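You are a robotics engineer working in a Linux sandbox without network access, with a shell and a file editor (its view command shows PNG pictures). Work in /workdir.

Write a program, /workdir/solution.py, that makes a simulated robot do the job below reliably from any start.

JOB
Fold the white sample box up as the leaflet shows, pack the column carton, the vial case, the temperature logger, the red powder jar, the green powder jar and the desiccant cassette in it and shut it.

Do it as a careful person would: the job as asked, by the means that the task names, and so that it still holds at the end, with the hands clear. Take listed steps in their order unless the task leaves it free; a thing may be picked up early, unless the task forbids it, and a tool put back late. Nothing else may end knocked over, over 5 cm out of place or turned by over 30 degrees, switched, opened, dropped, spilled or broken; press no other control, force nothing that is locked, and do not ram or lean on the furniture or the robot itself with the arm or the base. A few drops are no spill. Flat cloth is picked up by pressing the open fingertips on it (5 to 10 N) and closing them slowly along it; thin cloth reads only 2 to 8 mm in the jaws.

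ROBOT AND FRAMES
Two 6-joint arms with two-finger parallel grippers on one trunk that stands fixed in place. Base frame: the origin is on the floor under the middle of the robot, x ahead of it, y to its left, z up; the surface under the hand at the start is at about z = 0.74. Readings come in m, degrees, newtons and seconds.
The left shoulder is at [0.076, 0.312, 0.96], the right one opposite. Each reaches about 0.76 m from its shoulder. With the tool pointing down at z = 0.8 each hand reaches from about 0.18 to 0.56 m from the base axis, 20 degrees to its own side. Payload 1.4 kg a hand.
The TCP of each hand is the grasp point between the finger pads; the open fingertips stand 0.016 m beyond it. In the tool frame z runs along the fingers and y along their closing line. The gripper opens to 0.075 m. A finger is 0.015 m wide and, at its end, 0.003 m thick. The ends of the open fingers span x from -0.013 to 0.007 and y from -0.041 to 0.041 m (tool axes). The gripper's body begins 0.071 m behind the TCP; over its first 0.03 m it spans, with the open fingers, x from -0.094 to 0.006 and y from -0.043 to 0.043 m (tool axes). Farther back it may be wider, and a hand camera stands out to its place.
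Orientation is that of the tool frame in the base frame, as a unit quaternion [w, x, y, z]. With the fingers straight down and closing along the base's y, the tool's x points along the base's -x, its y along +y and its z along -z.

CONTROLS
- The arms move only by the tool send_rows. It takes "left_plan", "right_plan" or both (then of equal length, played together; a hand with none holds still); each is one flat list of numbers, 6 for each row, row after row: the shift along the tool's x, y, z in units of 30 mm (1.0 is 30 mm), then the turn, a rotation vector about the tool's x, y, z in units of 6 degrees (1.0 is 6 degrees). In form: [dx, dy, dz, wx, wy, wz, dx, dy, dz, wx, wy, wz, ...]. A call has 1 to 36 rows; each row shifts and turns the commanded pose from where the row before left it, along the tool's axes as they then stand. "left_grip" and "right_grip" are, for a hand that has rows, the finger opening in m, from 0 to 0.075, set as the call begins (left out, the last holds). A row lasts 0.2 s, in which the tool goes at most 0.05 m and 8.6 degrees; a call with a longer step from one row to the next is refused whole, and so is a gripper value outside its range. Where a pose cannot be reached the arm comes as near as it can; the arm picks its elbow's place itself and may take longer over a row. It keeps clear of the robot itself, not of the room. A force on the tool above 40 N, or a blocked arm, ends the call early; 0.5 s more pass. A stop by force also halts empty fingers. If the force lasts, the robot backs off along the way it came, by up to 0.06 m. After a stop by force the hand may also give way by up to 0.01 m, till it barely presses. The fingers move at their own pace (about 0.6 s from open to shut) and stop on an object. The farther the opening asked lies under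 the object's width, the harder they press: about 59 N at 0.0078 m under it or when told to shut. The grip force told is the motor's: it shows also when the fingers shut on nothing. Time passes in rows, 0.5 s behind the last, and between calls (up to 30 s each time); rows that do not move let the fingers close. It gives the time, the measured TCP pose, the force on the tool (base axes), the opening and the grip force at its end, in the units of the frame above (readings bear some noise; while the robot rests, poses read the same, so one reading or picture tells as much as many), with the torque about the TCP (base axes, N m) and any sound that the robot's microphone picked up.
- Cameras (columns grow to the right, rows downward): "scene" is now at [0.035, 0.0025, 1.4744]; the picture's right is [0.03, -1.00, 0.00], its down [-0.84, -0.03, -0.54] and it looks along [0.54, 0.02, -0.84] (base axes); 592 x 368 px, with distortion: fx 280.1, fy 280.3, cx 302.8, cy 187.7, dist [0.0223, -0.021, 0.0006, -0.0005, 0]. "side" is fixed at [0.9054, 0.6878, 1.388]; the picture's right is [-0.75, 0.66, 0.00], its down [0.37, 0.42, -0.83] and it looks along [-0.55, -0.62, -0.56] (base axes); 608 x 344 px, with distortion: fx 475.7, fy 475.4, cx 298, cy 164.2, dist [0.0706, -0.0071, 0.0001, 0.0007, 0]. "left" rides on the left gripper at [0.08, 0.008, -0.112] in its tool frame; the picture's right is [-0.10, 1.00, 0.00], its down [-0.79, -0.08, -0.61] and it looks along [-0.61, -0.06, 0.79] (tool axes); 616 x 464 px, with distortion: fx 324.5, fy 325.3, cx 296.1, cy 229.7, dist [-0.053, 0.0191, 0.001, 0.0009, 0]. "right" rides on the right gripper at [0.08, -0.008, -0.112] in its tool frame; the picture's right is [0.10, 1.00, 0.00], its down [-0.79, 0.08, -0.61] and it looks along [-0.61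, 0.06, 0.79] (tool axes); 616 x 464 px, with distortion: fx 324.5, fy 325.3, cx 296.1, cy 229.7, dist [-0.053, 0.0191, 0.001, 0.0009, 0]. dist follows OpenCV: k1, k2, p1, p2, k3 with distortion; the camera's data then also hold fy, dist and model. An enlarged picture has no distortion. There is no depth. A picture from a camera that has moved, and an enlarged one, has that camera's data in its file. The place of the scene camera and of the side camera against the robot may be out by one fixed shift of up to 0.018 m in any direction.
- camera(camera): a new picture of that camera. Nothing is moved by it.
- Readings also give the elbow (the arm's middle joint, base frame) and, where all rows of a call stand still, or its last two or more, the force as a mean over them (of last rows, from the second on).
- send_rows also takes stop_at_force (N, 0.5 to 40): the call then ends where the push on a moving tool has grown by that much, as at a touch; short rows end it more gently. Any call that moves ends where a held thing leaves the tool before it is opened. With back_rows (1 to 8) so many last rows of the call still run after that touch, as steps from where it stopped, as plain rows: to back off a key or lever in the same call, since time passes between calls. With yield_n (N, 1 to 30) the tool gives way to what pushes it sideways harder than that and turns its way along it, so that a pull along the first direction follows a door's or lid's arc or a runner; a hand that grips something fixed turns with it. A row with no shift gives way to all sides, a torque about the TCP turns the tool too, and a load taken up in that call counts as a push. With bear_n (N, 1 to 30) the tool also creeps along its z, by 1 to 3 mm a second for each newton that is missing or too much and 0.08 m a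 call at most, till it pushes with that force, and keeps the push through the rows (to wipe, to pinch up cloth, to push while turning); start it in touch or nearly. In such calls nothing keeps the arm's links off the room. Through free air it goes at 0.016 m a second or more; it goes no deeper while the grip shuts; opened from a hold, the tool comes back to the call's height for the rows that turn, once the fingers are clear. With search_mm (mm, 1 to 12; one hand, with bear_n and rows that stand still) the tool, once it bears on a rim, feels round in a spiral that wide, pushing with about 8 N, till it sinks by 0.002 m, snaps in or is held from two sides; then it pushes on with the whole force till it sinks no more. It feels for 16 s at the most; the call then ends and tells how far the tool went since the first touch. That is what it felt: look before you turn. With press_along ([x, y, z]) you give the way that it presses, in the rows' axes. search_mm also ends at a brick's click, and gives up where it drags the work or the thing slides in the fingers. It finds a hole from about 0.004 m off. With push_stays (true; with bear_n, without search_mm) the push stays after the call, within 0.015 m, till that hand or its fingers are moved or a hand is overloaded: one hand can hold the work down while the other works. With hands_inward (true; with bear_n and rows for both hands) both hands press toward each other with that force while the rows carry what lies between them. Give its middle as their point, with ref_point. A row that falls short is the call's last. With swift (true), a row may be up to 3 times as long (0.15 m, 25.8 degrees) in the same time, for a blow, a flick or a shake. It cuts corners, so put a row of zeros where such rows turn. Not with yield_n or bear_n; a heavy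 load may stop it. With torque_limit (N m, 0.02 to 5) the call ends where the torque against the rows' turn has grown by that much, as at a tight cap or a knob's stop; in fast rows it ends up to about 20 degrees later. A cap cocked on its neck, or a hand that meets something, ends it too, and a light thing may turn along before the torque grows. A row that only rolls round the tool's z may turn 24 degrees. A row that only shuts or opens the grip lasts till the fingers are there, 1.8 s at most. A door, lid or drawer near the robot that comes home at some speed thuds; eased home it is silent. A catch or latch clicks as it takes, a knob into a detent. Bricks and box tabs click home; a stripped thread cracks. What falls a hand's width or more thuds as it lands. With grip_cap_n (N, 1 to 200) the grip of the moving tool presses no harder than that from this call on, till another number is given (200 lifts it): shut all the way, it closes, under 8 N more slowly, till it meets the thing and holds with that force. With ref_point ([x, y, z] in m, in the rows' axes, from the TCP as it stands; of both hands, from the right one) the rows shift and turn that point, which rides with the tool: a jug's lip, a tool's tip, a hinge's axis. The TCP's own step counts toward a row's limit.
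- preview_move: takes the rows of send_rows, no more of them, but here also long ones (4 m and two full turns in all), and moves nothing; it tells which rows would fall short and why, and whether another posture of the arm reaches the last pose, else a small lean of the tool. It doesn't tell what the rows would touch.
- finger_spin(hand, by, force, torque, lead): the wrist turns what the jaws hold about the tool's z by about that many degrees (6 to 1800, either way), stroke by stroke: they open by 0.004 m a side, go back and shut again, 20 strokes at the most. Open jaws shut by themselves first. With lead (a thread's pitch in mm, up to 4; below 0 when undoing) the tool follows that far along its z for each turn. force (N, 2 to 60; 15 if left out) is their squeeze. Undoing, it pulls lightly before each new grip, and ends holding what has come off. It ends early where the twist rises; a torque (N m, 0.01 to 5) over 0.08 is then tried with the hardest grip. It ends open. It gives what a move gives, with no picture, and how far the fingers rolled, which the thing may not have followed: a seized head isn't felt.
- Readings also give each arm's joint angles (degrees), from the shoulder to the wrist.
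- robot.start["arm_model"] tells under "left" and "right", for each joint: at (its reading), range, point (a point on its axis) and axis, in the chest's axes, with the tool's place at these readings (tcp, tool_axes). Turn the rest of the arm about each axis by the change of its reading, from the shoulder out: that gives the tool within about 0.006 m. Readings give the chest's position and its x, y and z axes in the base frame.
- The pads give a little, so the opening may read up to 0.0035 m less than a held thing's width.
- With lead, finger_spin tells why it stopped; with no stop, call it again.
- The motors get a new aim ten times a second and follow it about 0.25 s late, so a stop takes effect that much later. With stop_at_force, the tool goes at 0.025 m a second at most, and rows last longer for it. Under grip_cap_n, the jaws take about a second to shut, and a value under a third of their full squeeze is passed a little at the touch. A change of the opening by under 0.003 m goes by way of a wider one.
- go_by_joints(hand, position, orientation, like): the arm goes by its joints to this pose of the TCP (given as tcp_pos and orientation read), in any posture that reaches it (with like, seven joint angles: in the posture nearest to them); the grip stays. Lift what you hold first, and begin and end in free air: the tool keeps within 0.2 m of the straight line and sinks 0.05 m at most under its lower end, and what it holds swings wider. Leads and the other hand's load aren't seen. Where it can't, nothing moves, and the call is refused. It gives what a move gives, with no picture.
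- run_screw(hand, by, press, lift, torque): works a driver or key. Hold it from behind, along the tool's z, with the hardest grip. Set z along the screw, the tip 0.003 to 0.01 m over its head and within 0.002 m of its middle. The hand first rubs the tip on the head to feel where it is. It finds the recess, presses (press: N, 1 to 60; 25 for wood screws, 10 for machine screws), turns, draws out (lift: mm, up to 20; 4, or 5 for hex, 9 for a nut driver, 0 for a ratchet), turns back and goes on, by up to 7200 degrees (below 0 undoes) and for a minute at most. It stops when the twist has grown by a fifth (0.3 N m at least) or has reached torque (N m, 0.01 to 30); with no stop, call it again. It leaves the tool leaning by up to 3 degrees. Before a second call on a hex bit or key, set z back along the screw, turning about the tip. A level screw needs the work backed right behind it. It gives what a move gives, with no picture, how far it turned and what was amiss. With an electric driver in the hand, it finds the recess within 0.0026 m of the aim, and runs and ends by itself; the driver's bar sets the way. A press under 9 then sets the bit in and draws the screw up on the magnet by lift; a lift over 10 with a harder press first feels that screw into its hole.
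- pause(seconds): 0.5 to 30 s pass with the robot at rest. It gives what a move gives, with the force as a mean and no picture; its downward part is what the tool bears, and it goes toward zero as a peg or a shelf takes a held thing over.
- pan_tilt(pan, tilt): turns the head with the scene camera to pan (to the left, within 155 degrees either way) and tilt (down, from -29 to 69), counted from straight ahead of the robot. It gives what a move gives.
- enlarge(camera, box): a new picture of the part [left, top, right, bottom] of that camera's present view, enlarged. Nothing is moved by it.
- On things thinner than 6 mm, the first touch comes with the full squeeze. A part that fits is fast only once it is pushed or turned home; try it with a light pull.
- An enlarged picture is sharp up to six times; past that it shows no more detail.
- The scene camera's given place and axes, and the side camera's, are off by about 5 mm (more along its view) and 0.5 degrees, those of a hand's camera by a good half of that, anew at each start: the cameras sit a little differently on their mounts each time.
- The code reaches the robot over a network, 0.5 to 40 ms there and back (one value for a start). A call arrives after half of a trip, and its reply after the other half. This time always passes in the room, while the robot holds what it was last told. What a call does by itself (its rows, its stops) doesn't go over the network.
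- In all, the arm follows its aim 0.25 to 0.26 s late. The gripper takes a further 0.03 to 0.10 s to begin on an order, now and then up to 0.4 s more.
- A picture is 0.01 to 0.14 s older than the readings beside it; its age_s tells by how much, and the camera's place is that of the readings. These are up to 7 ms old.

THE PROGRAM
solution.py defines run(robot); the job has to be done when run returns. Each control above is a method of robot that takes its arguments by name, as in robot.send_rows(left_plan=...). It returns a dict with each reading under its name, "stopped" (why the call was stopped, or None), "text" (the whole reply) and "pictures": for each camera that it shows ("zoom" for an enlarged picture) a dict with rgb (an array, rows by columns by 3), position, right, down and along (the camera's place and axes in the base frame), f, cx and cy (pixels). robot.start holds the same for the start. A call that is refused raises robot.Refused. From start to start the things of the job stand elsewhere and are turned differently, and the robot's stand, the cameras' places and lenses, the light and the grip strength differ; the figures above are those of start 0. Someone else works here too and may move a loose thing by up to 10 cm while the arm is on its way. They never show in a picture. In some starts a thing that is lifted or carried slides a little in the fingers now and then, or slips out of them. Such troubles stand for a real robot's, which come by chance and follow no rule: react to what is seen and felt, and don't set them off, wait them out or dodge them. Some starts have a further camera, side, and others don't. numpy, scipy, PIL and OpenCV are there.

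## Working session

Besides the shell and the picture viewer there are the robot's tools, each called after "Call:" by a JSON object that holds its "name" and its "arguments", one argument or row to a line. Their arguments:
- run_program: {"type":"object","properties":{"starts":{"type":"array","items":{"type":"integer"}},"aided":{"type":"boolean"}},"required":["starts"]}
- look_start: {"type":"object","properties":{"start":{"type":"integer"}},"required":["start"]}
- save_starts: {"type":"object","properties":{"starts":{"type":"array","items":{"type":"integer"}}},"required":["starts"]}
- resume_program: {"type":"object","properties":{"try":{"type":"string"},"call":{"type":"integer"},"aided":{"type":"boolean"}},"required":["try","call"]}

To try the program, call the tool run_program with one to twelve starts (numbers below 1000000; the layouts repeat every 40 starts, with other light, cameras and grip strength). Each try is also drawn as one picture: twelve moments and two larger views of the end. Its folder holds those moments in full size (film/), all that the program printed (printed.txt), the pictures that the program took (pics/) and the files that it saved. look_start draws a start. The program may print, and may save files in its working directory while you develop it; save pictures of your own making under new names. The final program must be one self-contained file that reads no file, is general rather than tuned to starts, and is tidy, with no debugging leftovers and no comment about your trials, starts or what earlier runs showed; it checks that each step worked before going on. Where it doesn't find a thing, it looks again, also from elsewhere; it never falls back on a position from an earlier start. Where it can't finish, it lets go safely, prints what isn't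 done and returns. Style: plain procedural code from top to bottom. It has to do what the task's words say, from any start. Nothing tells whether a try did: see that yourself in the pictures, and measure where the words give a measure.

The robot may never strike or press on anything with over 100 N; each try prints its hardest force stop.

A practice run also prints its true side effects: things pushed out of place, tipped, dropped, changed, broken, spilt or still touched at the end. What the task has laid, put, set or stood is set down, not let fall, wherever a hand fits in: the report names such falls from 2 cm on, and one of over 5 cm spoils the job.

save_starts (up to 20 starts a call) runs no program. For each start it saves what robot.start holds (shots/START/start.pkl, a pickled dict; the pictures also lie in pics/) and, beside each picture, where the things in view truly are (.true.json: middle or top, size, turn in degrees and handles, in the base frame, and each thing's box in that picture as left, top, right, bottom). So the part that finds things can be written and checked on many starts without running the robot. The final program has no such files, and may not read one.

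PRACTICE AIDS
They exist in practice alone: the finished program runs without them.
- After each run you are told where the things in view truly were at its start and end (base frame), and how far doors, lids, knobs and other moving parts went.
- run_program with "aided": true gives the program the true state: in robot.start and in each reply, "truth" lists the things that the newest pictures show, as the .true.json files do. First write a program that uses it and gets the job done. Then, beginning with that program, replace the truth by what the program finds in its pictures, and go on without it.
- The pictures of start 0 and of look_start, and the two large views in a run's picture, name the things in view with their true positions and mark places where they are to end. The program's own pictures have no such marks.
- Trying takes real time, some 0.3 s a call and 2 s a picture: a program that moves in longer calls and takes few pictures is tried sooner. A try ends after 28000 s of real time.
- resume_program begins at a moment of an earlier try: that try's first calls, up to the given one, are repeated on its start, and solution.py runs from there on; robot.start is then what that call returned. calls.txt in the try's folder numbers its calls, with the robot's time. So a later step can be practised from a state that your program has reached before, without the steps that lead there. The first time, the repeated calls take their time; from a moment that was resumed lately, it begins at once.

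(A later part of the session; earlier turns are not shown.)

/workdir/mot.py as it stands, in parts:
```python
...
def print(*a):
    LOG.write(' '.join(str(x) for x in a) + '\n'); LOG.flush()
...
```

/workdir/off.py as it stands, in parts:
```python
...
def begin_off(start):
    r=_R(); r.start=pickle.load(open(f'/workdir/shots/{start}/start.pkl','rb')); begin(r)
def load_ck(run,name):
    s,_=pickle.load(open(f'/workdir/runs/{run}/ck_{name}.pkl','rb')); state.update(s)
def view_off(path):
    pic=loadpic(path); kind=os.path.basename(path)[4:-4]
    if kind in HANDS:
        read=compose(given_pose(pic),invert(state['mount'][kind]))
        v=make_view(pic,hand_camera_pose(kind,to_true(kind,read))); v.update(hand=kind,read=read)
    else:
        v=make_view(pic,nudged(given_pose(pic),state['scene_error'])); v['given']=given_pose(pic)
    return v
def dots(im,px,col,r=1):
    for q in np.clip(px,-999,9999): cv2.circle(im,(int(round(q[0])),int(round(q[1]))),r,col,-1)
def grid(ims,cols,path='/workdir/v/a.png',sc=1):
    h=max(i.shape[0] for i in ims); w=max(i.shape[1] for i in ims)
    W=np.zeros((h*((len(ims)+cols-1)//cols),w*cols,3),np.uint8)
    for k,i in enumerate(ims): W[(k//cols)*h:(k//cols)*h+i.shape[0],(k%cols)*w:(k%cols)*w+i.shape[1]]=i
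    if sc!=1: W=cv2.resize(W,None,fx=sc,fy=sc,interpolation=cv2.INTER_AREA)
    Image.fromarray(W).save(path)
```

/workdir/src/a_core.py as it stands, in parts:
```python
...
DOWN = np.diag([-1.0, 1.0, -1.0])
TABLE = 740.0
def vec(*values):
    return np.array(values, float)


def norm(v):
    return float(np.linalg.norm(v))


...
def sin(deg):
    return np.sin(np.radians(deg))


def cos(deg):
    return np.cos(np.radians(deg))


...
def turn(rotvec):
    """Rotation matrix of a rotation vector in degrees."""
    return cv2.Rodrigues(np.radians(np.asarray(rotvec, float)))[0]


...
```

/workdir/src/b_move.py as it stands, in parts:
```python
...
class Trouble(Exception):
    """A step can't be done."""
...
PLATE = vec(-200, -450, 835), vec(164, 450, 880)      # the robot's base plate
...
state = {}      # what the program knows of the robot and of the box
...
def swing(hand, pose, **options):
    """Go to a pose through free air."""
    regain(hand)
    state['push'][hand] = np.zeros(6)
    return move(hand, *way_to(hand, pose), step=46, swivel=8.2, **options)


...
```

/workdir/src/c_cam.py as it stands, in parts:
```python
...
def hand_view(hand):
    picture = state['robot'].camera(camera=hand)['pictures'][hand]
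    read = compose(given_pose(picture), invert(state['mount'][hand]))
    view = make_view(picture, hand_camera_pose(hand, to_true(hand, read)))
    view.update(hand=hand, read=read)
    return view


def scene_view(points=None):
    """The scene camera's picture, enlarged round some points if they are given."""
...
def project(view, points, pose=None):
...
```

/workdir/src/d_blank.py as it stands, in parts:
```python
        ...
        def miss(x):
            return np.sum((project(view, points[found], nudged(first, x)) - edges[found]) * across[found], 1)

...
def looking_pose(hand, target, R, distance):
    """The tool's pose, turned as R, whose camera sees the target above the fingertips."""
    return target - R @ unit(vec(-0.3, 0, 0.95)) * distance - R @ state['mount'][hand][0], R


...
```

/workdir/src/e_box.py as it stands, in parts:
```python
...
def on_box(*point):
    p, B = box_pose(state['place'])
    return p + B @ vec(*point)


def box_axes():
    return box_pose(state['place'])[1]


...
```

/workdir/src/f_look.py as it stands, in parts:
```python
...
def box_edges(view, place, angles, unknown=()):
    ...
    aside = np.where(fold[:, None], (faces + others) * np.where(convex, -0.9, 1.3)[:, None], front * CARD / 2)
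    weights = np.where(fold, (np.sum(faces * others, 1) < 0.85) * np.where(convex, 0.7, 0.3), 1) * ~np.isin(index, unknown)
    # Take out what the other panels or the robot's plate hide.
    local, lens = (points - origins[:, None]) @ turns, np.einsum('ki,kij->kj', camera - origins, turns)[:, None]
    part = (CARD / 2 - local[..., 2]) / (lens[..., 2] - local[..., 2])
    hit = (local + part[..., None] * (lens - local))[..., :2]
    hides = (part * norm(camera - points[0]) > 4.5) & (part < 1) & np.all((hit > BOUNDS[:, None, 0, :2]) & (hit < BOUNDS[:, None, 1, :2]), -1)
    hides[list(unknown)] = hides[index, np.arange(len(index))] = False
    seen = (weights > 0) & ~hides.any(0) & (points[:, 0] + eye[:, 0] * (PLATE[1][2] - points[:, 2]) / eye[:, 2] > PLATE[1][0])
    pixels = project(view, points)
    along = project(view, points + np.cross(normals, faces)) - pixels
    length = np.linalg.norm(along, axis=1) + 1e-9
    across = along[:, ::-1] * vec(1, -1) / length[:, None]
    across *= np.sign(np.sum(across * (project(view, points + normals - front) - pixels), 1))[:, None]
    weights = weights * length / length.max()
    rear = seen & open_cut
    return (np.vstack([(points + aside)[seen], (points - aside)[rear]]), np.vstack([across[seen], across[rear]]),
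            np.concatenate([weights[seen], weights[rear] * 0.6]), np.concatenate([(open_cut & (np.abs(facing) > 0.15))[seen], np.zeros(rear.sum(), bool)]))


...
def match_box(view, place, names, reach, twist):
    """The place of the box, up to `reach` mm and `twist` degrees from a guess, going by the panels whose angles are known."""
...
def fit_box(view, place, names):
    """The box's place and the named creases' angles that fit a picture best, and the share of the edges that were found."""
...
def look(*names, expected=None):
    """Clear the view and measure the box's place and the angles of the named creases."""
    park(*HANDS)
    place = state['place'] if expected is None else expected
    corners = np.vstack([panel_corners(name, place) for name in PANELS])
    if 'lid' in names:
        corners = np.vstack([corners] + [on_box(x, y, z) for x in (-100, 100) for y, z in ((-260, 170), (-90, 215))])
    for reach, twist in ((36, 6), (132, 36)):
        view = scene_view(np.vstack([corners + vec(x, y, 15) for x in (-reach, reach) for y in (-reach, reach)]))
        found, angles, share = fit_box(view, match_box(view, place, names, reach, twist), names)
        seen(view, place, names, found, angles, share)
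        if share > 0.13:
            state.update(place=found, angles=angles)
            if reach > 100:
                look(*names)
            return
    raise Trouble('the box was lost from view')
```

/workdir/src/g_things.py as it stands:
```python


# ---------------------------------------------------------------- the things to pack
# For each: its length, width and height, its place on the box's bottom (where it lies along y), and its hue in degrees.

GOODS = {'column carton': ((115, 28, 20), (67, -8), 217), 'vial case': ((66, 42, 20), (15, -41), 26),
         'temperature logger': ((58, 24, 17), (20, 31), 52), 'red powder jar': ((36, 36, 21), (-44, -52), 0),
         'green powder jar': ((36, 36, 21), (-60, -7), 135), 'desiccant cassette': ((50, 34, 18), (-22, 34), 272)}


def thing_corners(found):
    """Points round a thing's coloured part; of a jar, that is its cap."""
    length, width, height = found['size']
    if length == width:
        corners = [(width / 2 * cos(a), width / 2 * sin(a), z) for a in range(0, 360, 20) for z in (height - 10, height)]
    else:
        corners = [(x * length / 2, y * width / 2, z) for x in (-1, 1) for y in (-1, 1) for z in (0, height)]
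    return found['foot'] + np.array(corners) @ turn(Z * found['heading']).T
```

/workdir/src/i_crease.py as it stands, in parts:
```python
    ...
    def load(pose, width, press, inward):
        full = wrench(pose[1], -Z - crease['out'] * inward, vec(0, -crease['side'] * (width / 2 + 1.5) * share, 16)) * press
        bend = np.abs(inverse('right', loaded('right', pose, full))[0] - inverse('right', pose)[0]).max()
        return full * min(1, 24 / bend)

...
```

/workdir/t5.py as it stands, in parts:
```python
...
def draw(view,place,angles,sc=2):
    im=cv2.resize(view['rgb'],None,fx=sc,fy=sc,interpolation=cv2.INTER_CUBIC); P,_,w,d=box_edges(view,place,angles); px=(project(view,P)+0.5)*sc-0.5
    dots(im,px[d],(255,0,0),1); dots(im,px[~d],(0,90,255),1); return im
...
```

View /workdir/v/a.png

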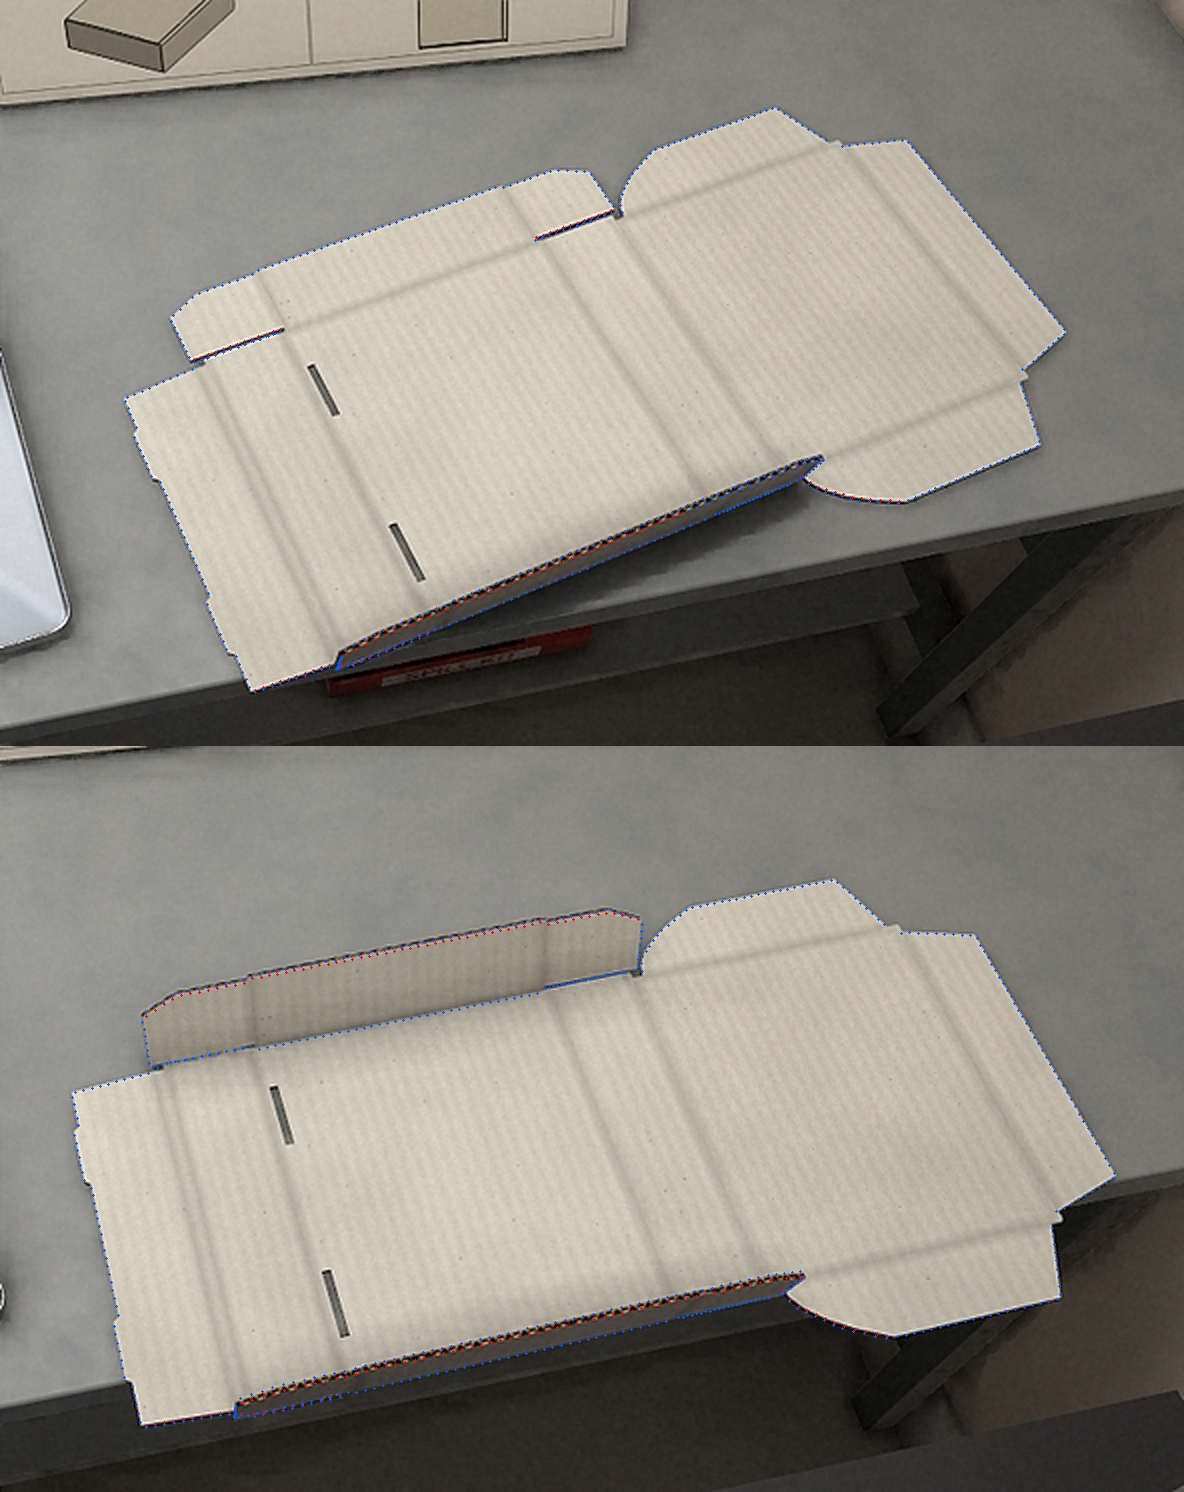

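```bash
cd /workdir; python3 - <<'E'
s=open('src/g_things.py').read()
s+='''

def coloured_patches(view, hue, scale):
    """The outlines of the patches of some hue; `scale` is the picture's pixels per mm."""
    smooth = cv2.GaussianBlur(view['rgb'].astype(np.float32) + 4, (0, 0), 0.7)
    pale = smooth[(np.ptp(smooth, axis=-1) < 0.33 * smooth.max(-1)) & (smooth.max(-1) > 90)]
    white = np.median(pale / pale.mean(-1, keepdims=True), 0) if len(pale) else 1
    hues, saturation, value = cv2.split(cv2.cvtColor((smooth / white / 255).astype(np.float32), cv2.COLOR_RGB2HSV))
    off = np.abs((hues - hue + 180) % 360 - 180)
    mask = (off < (13 if hue < 90 else 27)) & (saturation > (0.5 if 10 < hue < 90 else 0.33)) & (value > 0.1)

    def disc(size):
        return cv2.getStructuringElement(cv2.MORPH_ELLIPSE, (int(size * scale) | 1,) * 2)

    def outlines(mask):
        return cv2.findContours(mask, cv2.RETR_EXTERNAL, cv2.CHAIN_APPROX_NONE)[0]

    mask = cv2.morphologyEx(mask.astype(np.uint8), cv2.MORPH_CLOSE, disc(4.5))
    cv2.drawContours(mask, outlines(mask), -1, 1, -1)
    return [cv2.convexHull(outline)[:, 0] for outline in outlines(cv2.morphologyEx(mask, cv2.MORPH_OPEN, disc(4.5)))]


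def fit_thing(view, hull, size):
    """The place of a thing of some size whose outline fits a patch best, and the misfit in mm."""
    at, axes = view['pose']
    ray = axes @ vec(*(hull.mean(0) - view['centre']) / view['f'], 1)
    depth = (TABLE + 3 + size[2] * 0.7 - at[2]) / min(ray[2], -0.1)
    ways = np.array([(cos(a), sin(a)) for a in range(0, 360, 10)])
    reach = (hull @ ways.T).max(0) + 0.5

    def thing(x):
        return dict(foot=vec(x[0], x[1], TABLE + 3), heading=x[2], size=size)

    def misses(x):
        return ((project(view, thing_corners(thing(x))) @ ways.T).max(0) - reach) * depth / view['f'][0]

    fit = min((least_squares(misses, vec(*(at + ray * depth)[:2], heading), loss='soft_l1', diff_step=1e-4, max_nfev=25)
               for heading in ((-100, -40, 20) if size[0] != size[1] else (20,))), key=lambda fit: fit.cost)
    return thing(fit.x), np.sqrt(np.mean(fit.fun ** 2))


def find_thing(name, view):
    """A thing's foot, heading and size as it lies, or None if the picture doesn't show it."""
    (length, width, height), _, hue = GOODS[name]
    scale = view['f'][0] * max(-view['pose'][1][2, 2], 0.6) / (view['pose'][0][2] - TABLE - height)
    best = (6, None)
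    for hull in coloured_patches(view, hue, scale):
        if 0.2 < cv2.contourArea(hull) / (scale ** 2 * length * width) < 5:
            for size, doubt in (((length, width, height), 0), ((length, height, width), 1.5))[:1 + (length > width)]:
                found, misfit = fit_thing(view, hull, size)
                if misfit + doubt < best[0] and found['foot'][0] > state['table edge'] and norm(found['foot'] - on_box(0, 200, 0)) < 450:
                    best = misfit + doubt, found
    spotted(name, view, best)
    return best[1]


def find_things():
    """Where each thing is: looked for from above, then in a wider picture, and then with the left hand's camera."""
    found = dict.fromkeys(GOODS)
    for attempt in range(5):
        if attempt < 2:
            wide = 120 * attempt
            view = scene_view(np.array([on_box(x, y, 0) for x in (-190 - wide, 230 + wide) for y in (-100 - wide, 470 + wide)]))
        else:
            target = on_box(*((0, 0), (-60, 280), (60, 280))[attempt - 2], 0)
            swing('left', looking_pose('left', target, turn(-Z * 30) @ turn(-Y * 20) @ DOWN, 300), rest=2)
            view = hand_view('left')
        found = {name: thing or find_thing(name, view) for name, thing in found.items()}
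        if all(found.values()):
            return found
    raise Trouble('the %s was not found' % next(name for name in GOODS if not found[name]))
'''
open('src/g_things.py','w').write(s)
E
cat > t6.py <<'E'
__name__='x'
exec(open('t5.py').read())
import json
def spotted(name,view,best): print('   ',name[:5],'misfit %.1f'%best[0],end='')
load_ck('079_start17','packed'); state['table edge']=250
v=view_off('runs/079_start17/pics/594_zoom.png'); t=time.time()
print(state['place'],{k:round(a) for k,a in state['angles'].items()})
names=('back wall','lid'); pl=match_box(v,state['place']+(10,10,2),names,36,6); p,a,share=fit_box(v,pl,names); print(p,[a[n] for n in names],share,time.time()-t)
for n in ('lid flap','near wing','far wing','near back ear','far back ear'): state['angles']=a; print(n,fit_box(v,pl,(n,))[1][n])
nm=('front wall', 'wall top', 'inner wall'); t=time.time(); r=fit_box(v,pl,nm); print([r[1][n] for n in nm],time.time()-t)
im=draw(v,p,a)
for n in GOODS:
    f=find_thing(n,v)
    if f: print(box_axes().T@(f['foot']-on_box(0,0,0)),f['heading'],f['size']); dots(im,project(v,thing_corners(f))*2,(0,255,0),2)
grid([im],1)
print()
for st in (0,3,12,15):
    begin_off(st)
    for cam in ('scene','left'):
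        f=glob.glob(f'shots/{st}/pics/*{cam}.png')[0]; v=view_off(f); T=json.load(open(f[:-4]+'.true.json')); T=T if isinstance(T,list) else T['things']
        state['table edge']=100
        for t in T:
            if t['name'] in GOODS:
                state['place']=vec(t['centre'][0]*1e3,-150,0); r=find_thing(t['name'],v)
                if r: print((r['foot'][:2]-np.array(t['centre'][:2])*1e3).round(), round((r['heading']-t['yaw']+90)%180-90) if r['size'][0]>r['size'][1] else '',end='')
        print(' <',st,cam)
E
python3 t6.py
```

```text
[ 359.  -112.3    0.3] {'near wall': 89, 'far wall': 89, 'near front ear': 90, 'far front ear': 90, 'near back ear': 86, 'far back ear': 85, 'front wall': 89, 'wall top': 85, 'inner wall': 94, 'back wall': 90, 'lid': 10, 'near wing': 93, 'far wing': 90, 'lid flap': 77}
[ 358.5 -113.    -0.3] [np.float64(45.0), np.float64(4.5)] 0.24897222287318438 4.050691366195679
lid flap 77.5
near wing 95.0
far wing 133.5
near back ear 89.0
far back ear 85.0
[np.float64(90.5), np.float64(85.0), np.float64(94.0)] 5.003039836883545
    colum misfit 6.0    vial  misfit 6.0    tempe misfit 6.0    red p misfit 0.4[-46.3 -42.5   3. ] 21.84125598430464 (36, 36, 21)
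    green misfit 0.8[-64.2   1.9   3. ] 16.448920809580443 (36, 36, 21)
    desic misfit 5.0[-29.   36.3   3. ] -90.86604671232975 (50, 18, 34)

    colum misfit 3.8[13. 15.] 0    vial  misfit 6.0    tempe misfit 6.0    red p misfit 5.1[ 7. 15.]     green misfit 6.0    desic misfit 6.0 < 0 scene
    colum misfit 6.0    vial  misfit 6.0    tempe misfit 3.5[328. 188.] -38    red p misfit 1.0[-6. 19.]     green misfit 3.0[-14.  25.]     desic misfit 5.6[-10.  24.] 17 < 0 left
    colum misfit 6.0    vial  misfit 6.0    tempe misfit 5.4[30.  7.] 5    red p misfit 0.7[27.  9.]     green misfit 2.6[25.  8.]     desic misfit 4.9[22.  8.] 1 < 3 scene
    colum misfit 2.0[2. 2.] 2    vial  misfit 3.2[2. 2.] 1    tempe misfit 4.0[2. 0.] -1    red p misfit 0.3[-1. -0.]     green misfit 1.1[1. 0.]     desic misfit 3.4[-3.  0.] -3 < 3 left
    colum misfit 3.2[ 9. -0.] -3    vial  misfit 6.0    tempe misfit 6.0    red p misfit 2.9[ 3. -3.]     green misfit 6.0    desic misfit 6.0 < 12 scene
    colum misfit 3.2[-11.  -7.] 1    vial  misfit 3.7[-16.  -5.] 1    tempe misfit 4.4[-9. -5.] -4    red p misfit 0.4[-7. -2.]     green misfit 1.2[-9. -2.]     desic misfit 2.4[-9. -0.] -3 < 12 left
    colum misfit 3.3[19. 11.] -5    vial  misfit 6.0    tempe misfit 6.0    red p misfit 1.3[11. 11.]     green misfit 6.0    desic misfit 6.0 < 15 scene
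    colum misfit 6.0    vial  misfit 6.0    tempe misfit 6.0    red p misfit 6.0    green misfit 6.0    desic misfit 6.0 < 15 left
```

View /workdir/v/a.png

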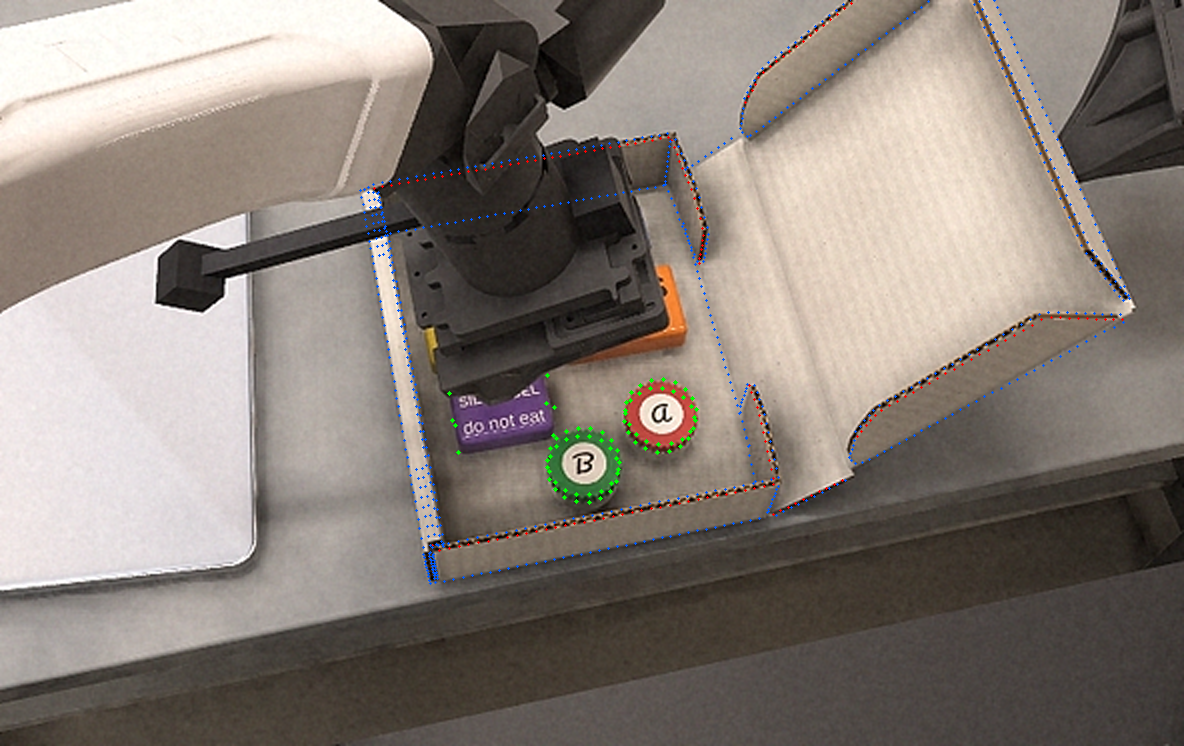

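```bash
cd /workdir; cat > t7.py <<'E'
__name__='x'
exec(open('t5.py').read())
import json
ims=[]
for st in (3,12,0):
    begin_off(st)
    f=glob.glob(f'shots/{st}/pics/*left.png')[0]; v=view_off(f); T=json.load(open(f[:-4]+'.true.json')); T=T if isinstance(T,list) else T['things']
    bs=np.array([t['box'] for t in T if t['name'] in GOODS]); l,tp=(bs[:,:2].min(0)-8).clip(0).astype(int); r,b=(bs[:,2:].max(0)+8).astype(int); sc=3
    im=cv2.resize(v['rgb'],None,fx=sc,fy=sc,interpolation=cv2.INTER_CUBIC)
    for t in T:
        if t['name'] in GOODS:
            (L,W,H),_,hue=GOODS[t['name']]
            scale = v['f'][0] * max(-v['pose'][1][2, 2], 0.6) / (v['pose'][0][2] - TABLE - H)
            for hull in coloured_patches(v,hue,scale):
                if 0.2 < cv2.contourArea(hull) / (scale ** 2 * L*W) < 5:
                    cv2.polylines(im,[hull*sc+1],True,(255,255,255),1); fo,m=fit_thing(v,hull,(L,W,H)); dots(im,project(v,thing_corners(fo))*sc+1,(0,255,255),2)
            if st==3: print(t['name'],t['size'])
    ims.append(im[tp*sc:b*sc,l*sc:r*sc])
grid(ims,2)
E
python3 t7.py
```

```text
column carton [0.115, 0.028, 0.02]
vial case [0.066, 0.042, 0.02]
temperature logger [0.058, 0.024, 0.017]
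red powder jar [0.036, 0.036, 0.021]
green powder jar [0.036, 0.036, 0.021]
desiccant cassette [0.05, 0.034, 0.018]
```

View /workdir/v/a.png

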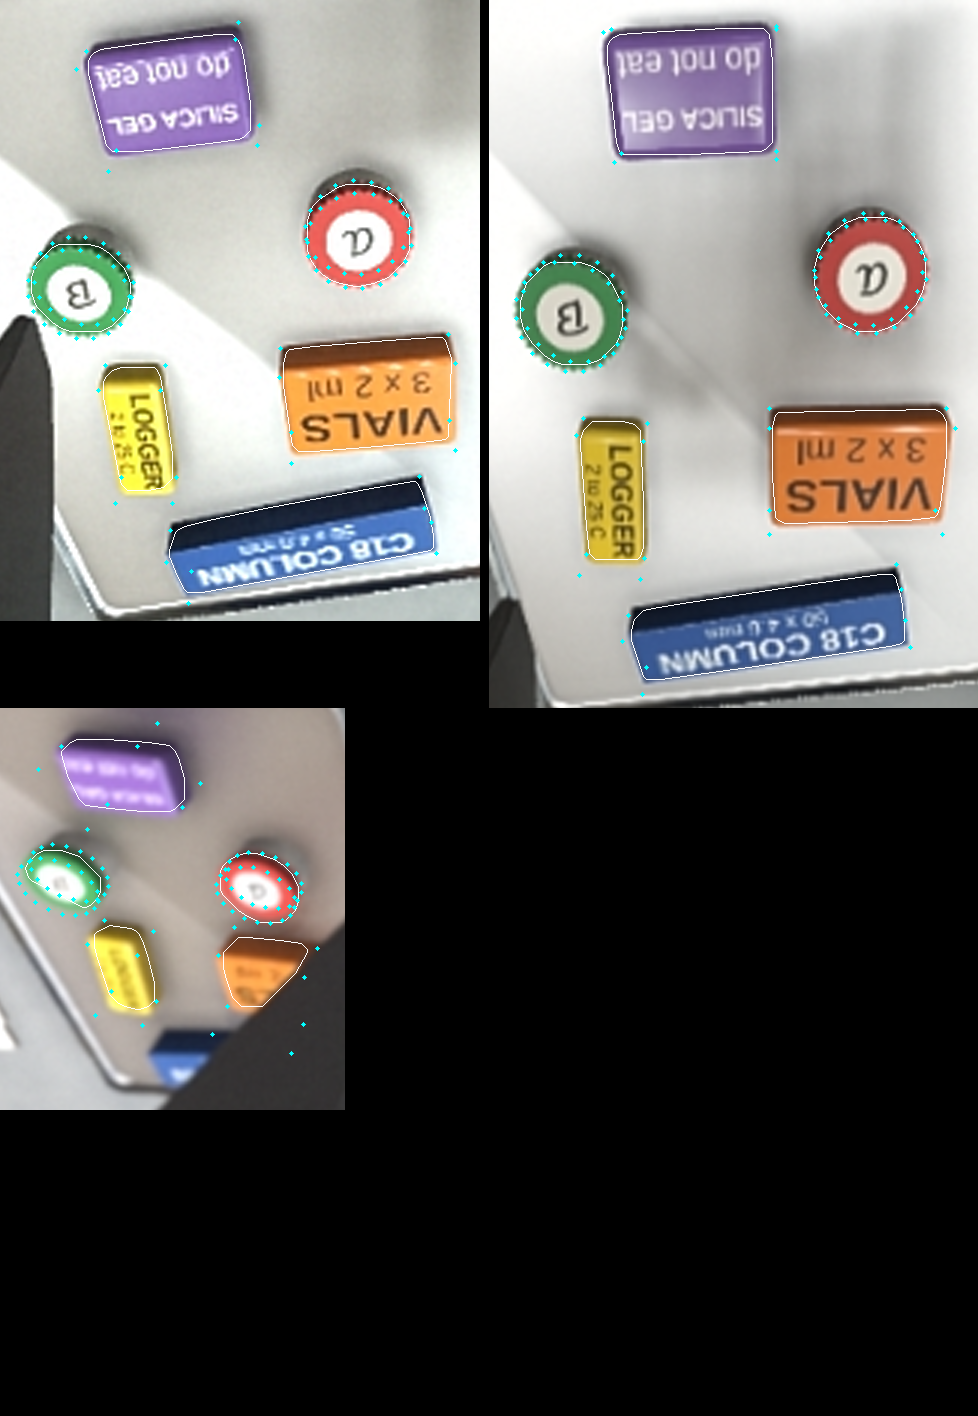

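```bash
cd /workdir; python3 - <<'E'
s=open('src/g_things.py').read()
a=s.index('def thing_corners'); b=s.index('def coloured_patches')
s=s[:a]+'''def thing_corners(found, inset=0):
    """Points round a thing's coloured part, `inset` mm inside it; of a jar, that part is its cap."""
    length, width, height = found['size']
    if length == width:
        corners = [((width / 2 - inset) * cos(a), (width / 2 - inset) * sin(a), z) for a in range(0, 360, 20) for z in (height - 9 + inset, height - inset)]
    else:
        corners = [(x * (length / 2 - inset), y * (width / 2 - inset), z) for x in (-1, 1) for y in (-1, 1) for z in (inset, height - inset)]
    return found['foot'] + np.array(corners) @ turn(Z * found['heading']).T


'''+s[b:]
s=s.replace('''        return ((project(view, thing_corners(thing(x))) @ ways.T).max(0) - reach) * depth / view['f'][0]
''','''        miss = ((project(view, thing_corners(thing(x), 4)) @ ways.T).max(0) - reach) * depth / view['f'][0] + 3
        return miss - 0.75 * miss.mean()
''')
s=s.replace("best = (6, None)","best = (3.5, None)").replace("((length, height, width), 1.5)","((length, height, width), 0.7)")
open('src/g_things.py','w').write(s)
s=open('src/f_look.py').read()
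s=s.replace("    seen = (weights > 0) & ~hides.any(0) & (points[:, 0] + eye[:, 0] * (PLATE[1][2] - points[:, 2]) / eye[:, 2] > PLATE[1][0])\n    pixels = project(view, points)\n",
"    pixels = project(view, points)\n    seen = (weights > 0) & ~hides.any(0) & (points[:, 0] + eye[:, 0] * (PLATE[1][2] - points[:, 2]) / eye[:, 2] > PLATE[1][0])\n    seen &= np.all((pixels > 0) & (pixels < view['rgb'].shape[1::-1]), 1)\n")
s=s.replace("seen(view, place","sighted(view, place")
open('src/f_look.py','w').write(s)
E
python3 t6.py | tail -10; sed -n '/^def straddle/,/^def widest/p' src/i_crease.py >/dev/null; grep -n "STOP\|roll d\|draw d" runs/0[34]*_start*/log.txt 2>/dev/null | grep -c STOP;  cut -c1-110 runs/045_start17/log.txt | head -70
```

```text
    desic misfit 1.5[-29.6  35.8   3. ] -88.26283083358847 (50, 18, 34)

    colum misfit 1.1[11. 15.] 3    vial  misfit 3.5    tempe misfit 2.9[16. 12.] 5    red p misfit 2.0[ 5. 14.]     green misfit 3.5    desic misfit 3.5 < 0 scene
    colum misfit 3.5    vial  misfit 3.5    tempe misfit 0.8[-17.  24.] -2    red p misfit 1.0[-7. 19.]     green misfit 0.8[-16.  27.]     desic misfit 0.6[-11.  26.] -2 < 0 left
    colum misfit 3.5    vial  misfit 3.5    tempe misfit 0.7[28.  8.] 0    red p misfit 0.9[27. 10.]     green misfit 1.1[24.  8.]     desic misfit 1.0[26.  9.] -1 < 3 scene
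    colum misfit 0.5[1. 3.] 1    vial  misfit 0.3[-1.  2.] 1    tempe misfit 0.5[-1.  1.] 1    red p misfit 0.6[-1.  0.]     green misfit 0.4[0. 0.]     desic misfit 0.3[ 0. -1.] 0 < 3 left
    colum misfit 0.6[ 9. -0.] 0    vial  misfit 1.0[ 5. -2.] 2    tempe misfit 1.0[ 5. -4.] 0    red p misfit 1.6[ 2. -3.]     green misfit 3.5    desic misfit 3.5 < 12 scene
    colum misfit 0.4[-13.  -7.] -1    vial  misfit 0.3[-10.  -5.] -1    tempe misfit 0.5[-12.  -4.] -1    red p misfit 0.5[-7. -2.]     green misfit 0.3[-10.  -2.]     desic misfit 0.2[-10.  -0.] -2 < 12 left
    colum misfit 0.6[18. 10.] -2    vial  misfit 1.2[12. 12.] -1    tempe misfit 2.8[18.  9.] -2    red p misfit 0.8[11. 11.]     green misfit 2.4[ 6. 11.]     desic misfit 3.5 < 15 scene
    colum misfit 3.5    vial  misfit 3.5    tempe misfit 3.5    red p misfit 3.5    green misfit 3.5    desic misfit 3.5 < 15 left
18
   look #135 t247 nS=79 fS~74 nBE=1 box [ 385. -220.    0.]
#135 -- near wall d45 o40 r0 N0 f2 g0 lag3  b0
#140 draw d45 o55 r32 N24 f21 g0 lag87 nS=105 b0
#141 draw d45 o36 r30 N24 f22 g0 lag88 nS=134 b0
#142 draw d43 o31 r31 N25 f21 g5 lag92 nS=140 nFE=-12 nBE=-12 b0
#143 flat d41 o31 r23 N26 f22 g5 lag71 nS=143 nFE=-18 nBE=-18 b0
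#144 flat d38 o30 r16 N25 f23 g4 lag56 nS=143 nFE=-20 nBE=-20 b0
#145 flat d34 o30 r11 N26 f22 g4 lag45 nS=141 nFE=-16 nBE=-16 b-1
#146 open d35 o74 r11 N12 f9 g0 lag17 nS=84 nFE=-6 nBE=-7 b-1
   look #147 t270 nS=84 fS=74 nFE=-6 nBE=-7 box [ 386. -220.    0.]
#147 -- far wall d179 o74 r-0 N-0 f2 g0 lag3  b-0
#152 draw d59 o56 r30 N14 f12 g0 lag101 fS=110 b-1
  #153 STOP row 4 (right hand): the arm was blocked (hand on something  of 4
   look #155 t286 nS=84 fS=75 nFE~-6 nBE~-7 box [ 368. -221.    1.]
CHECKPOINT walls call 155 t 286.4 nS=84 fS=75 nFE~-6 nBE~-7 box [ 368. -221.    1.]
```

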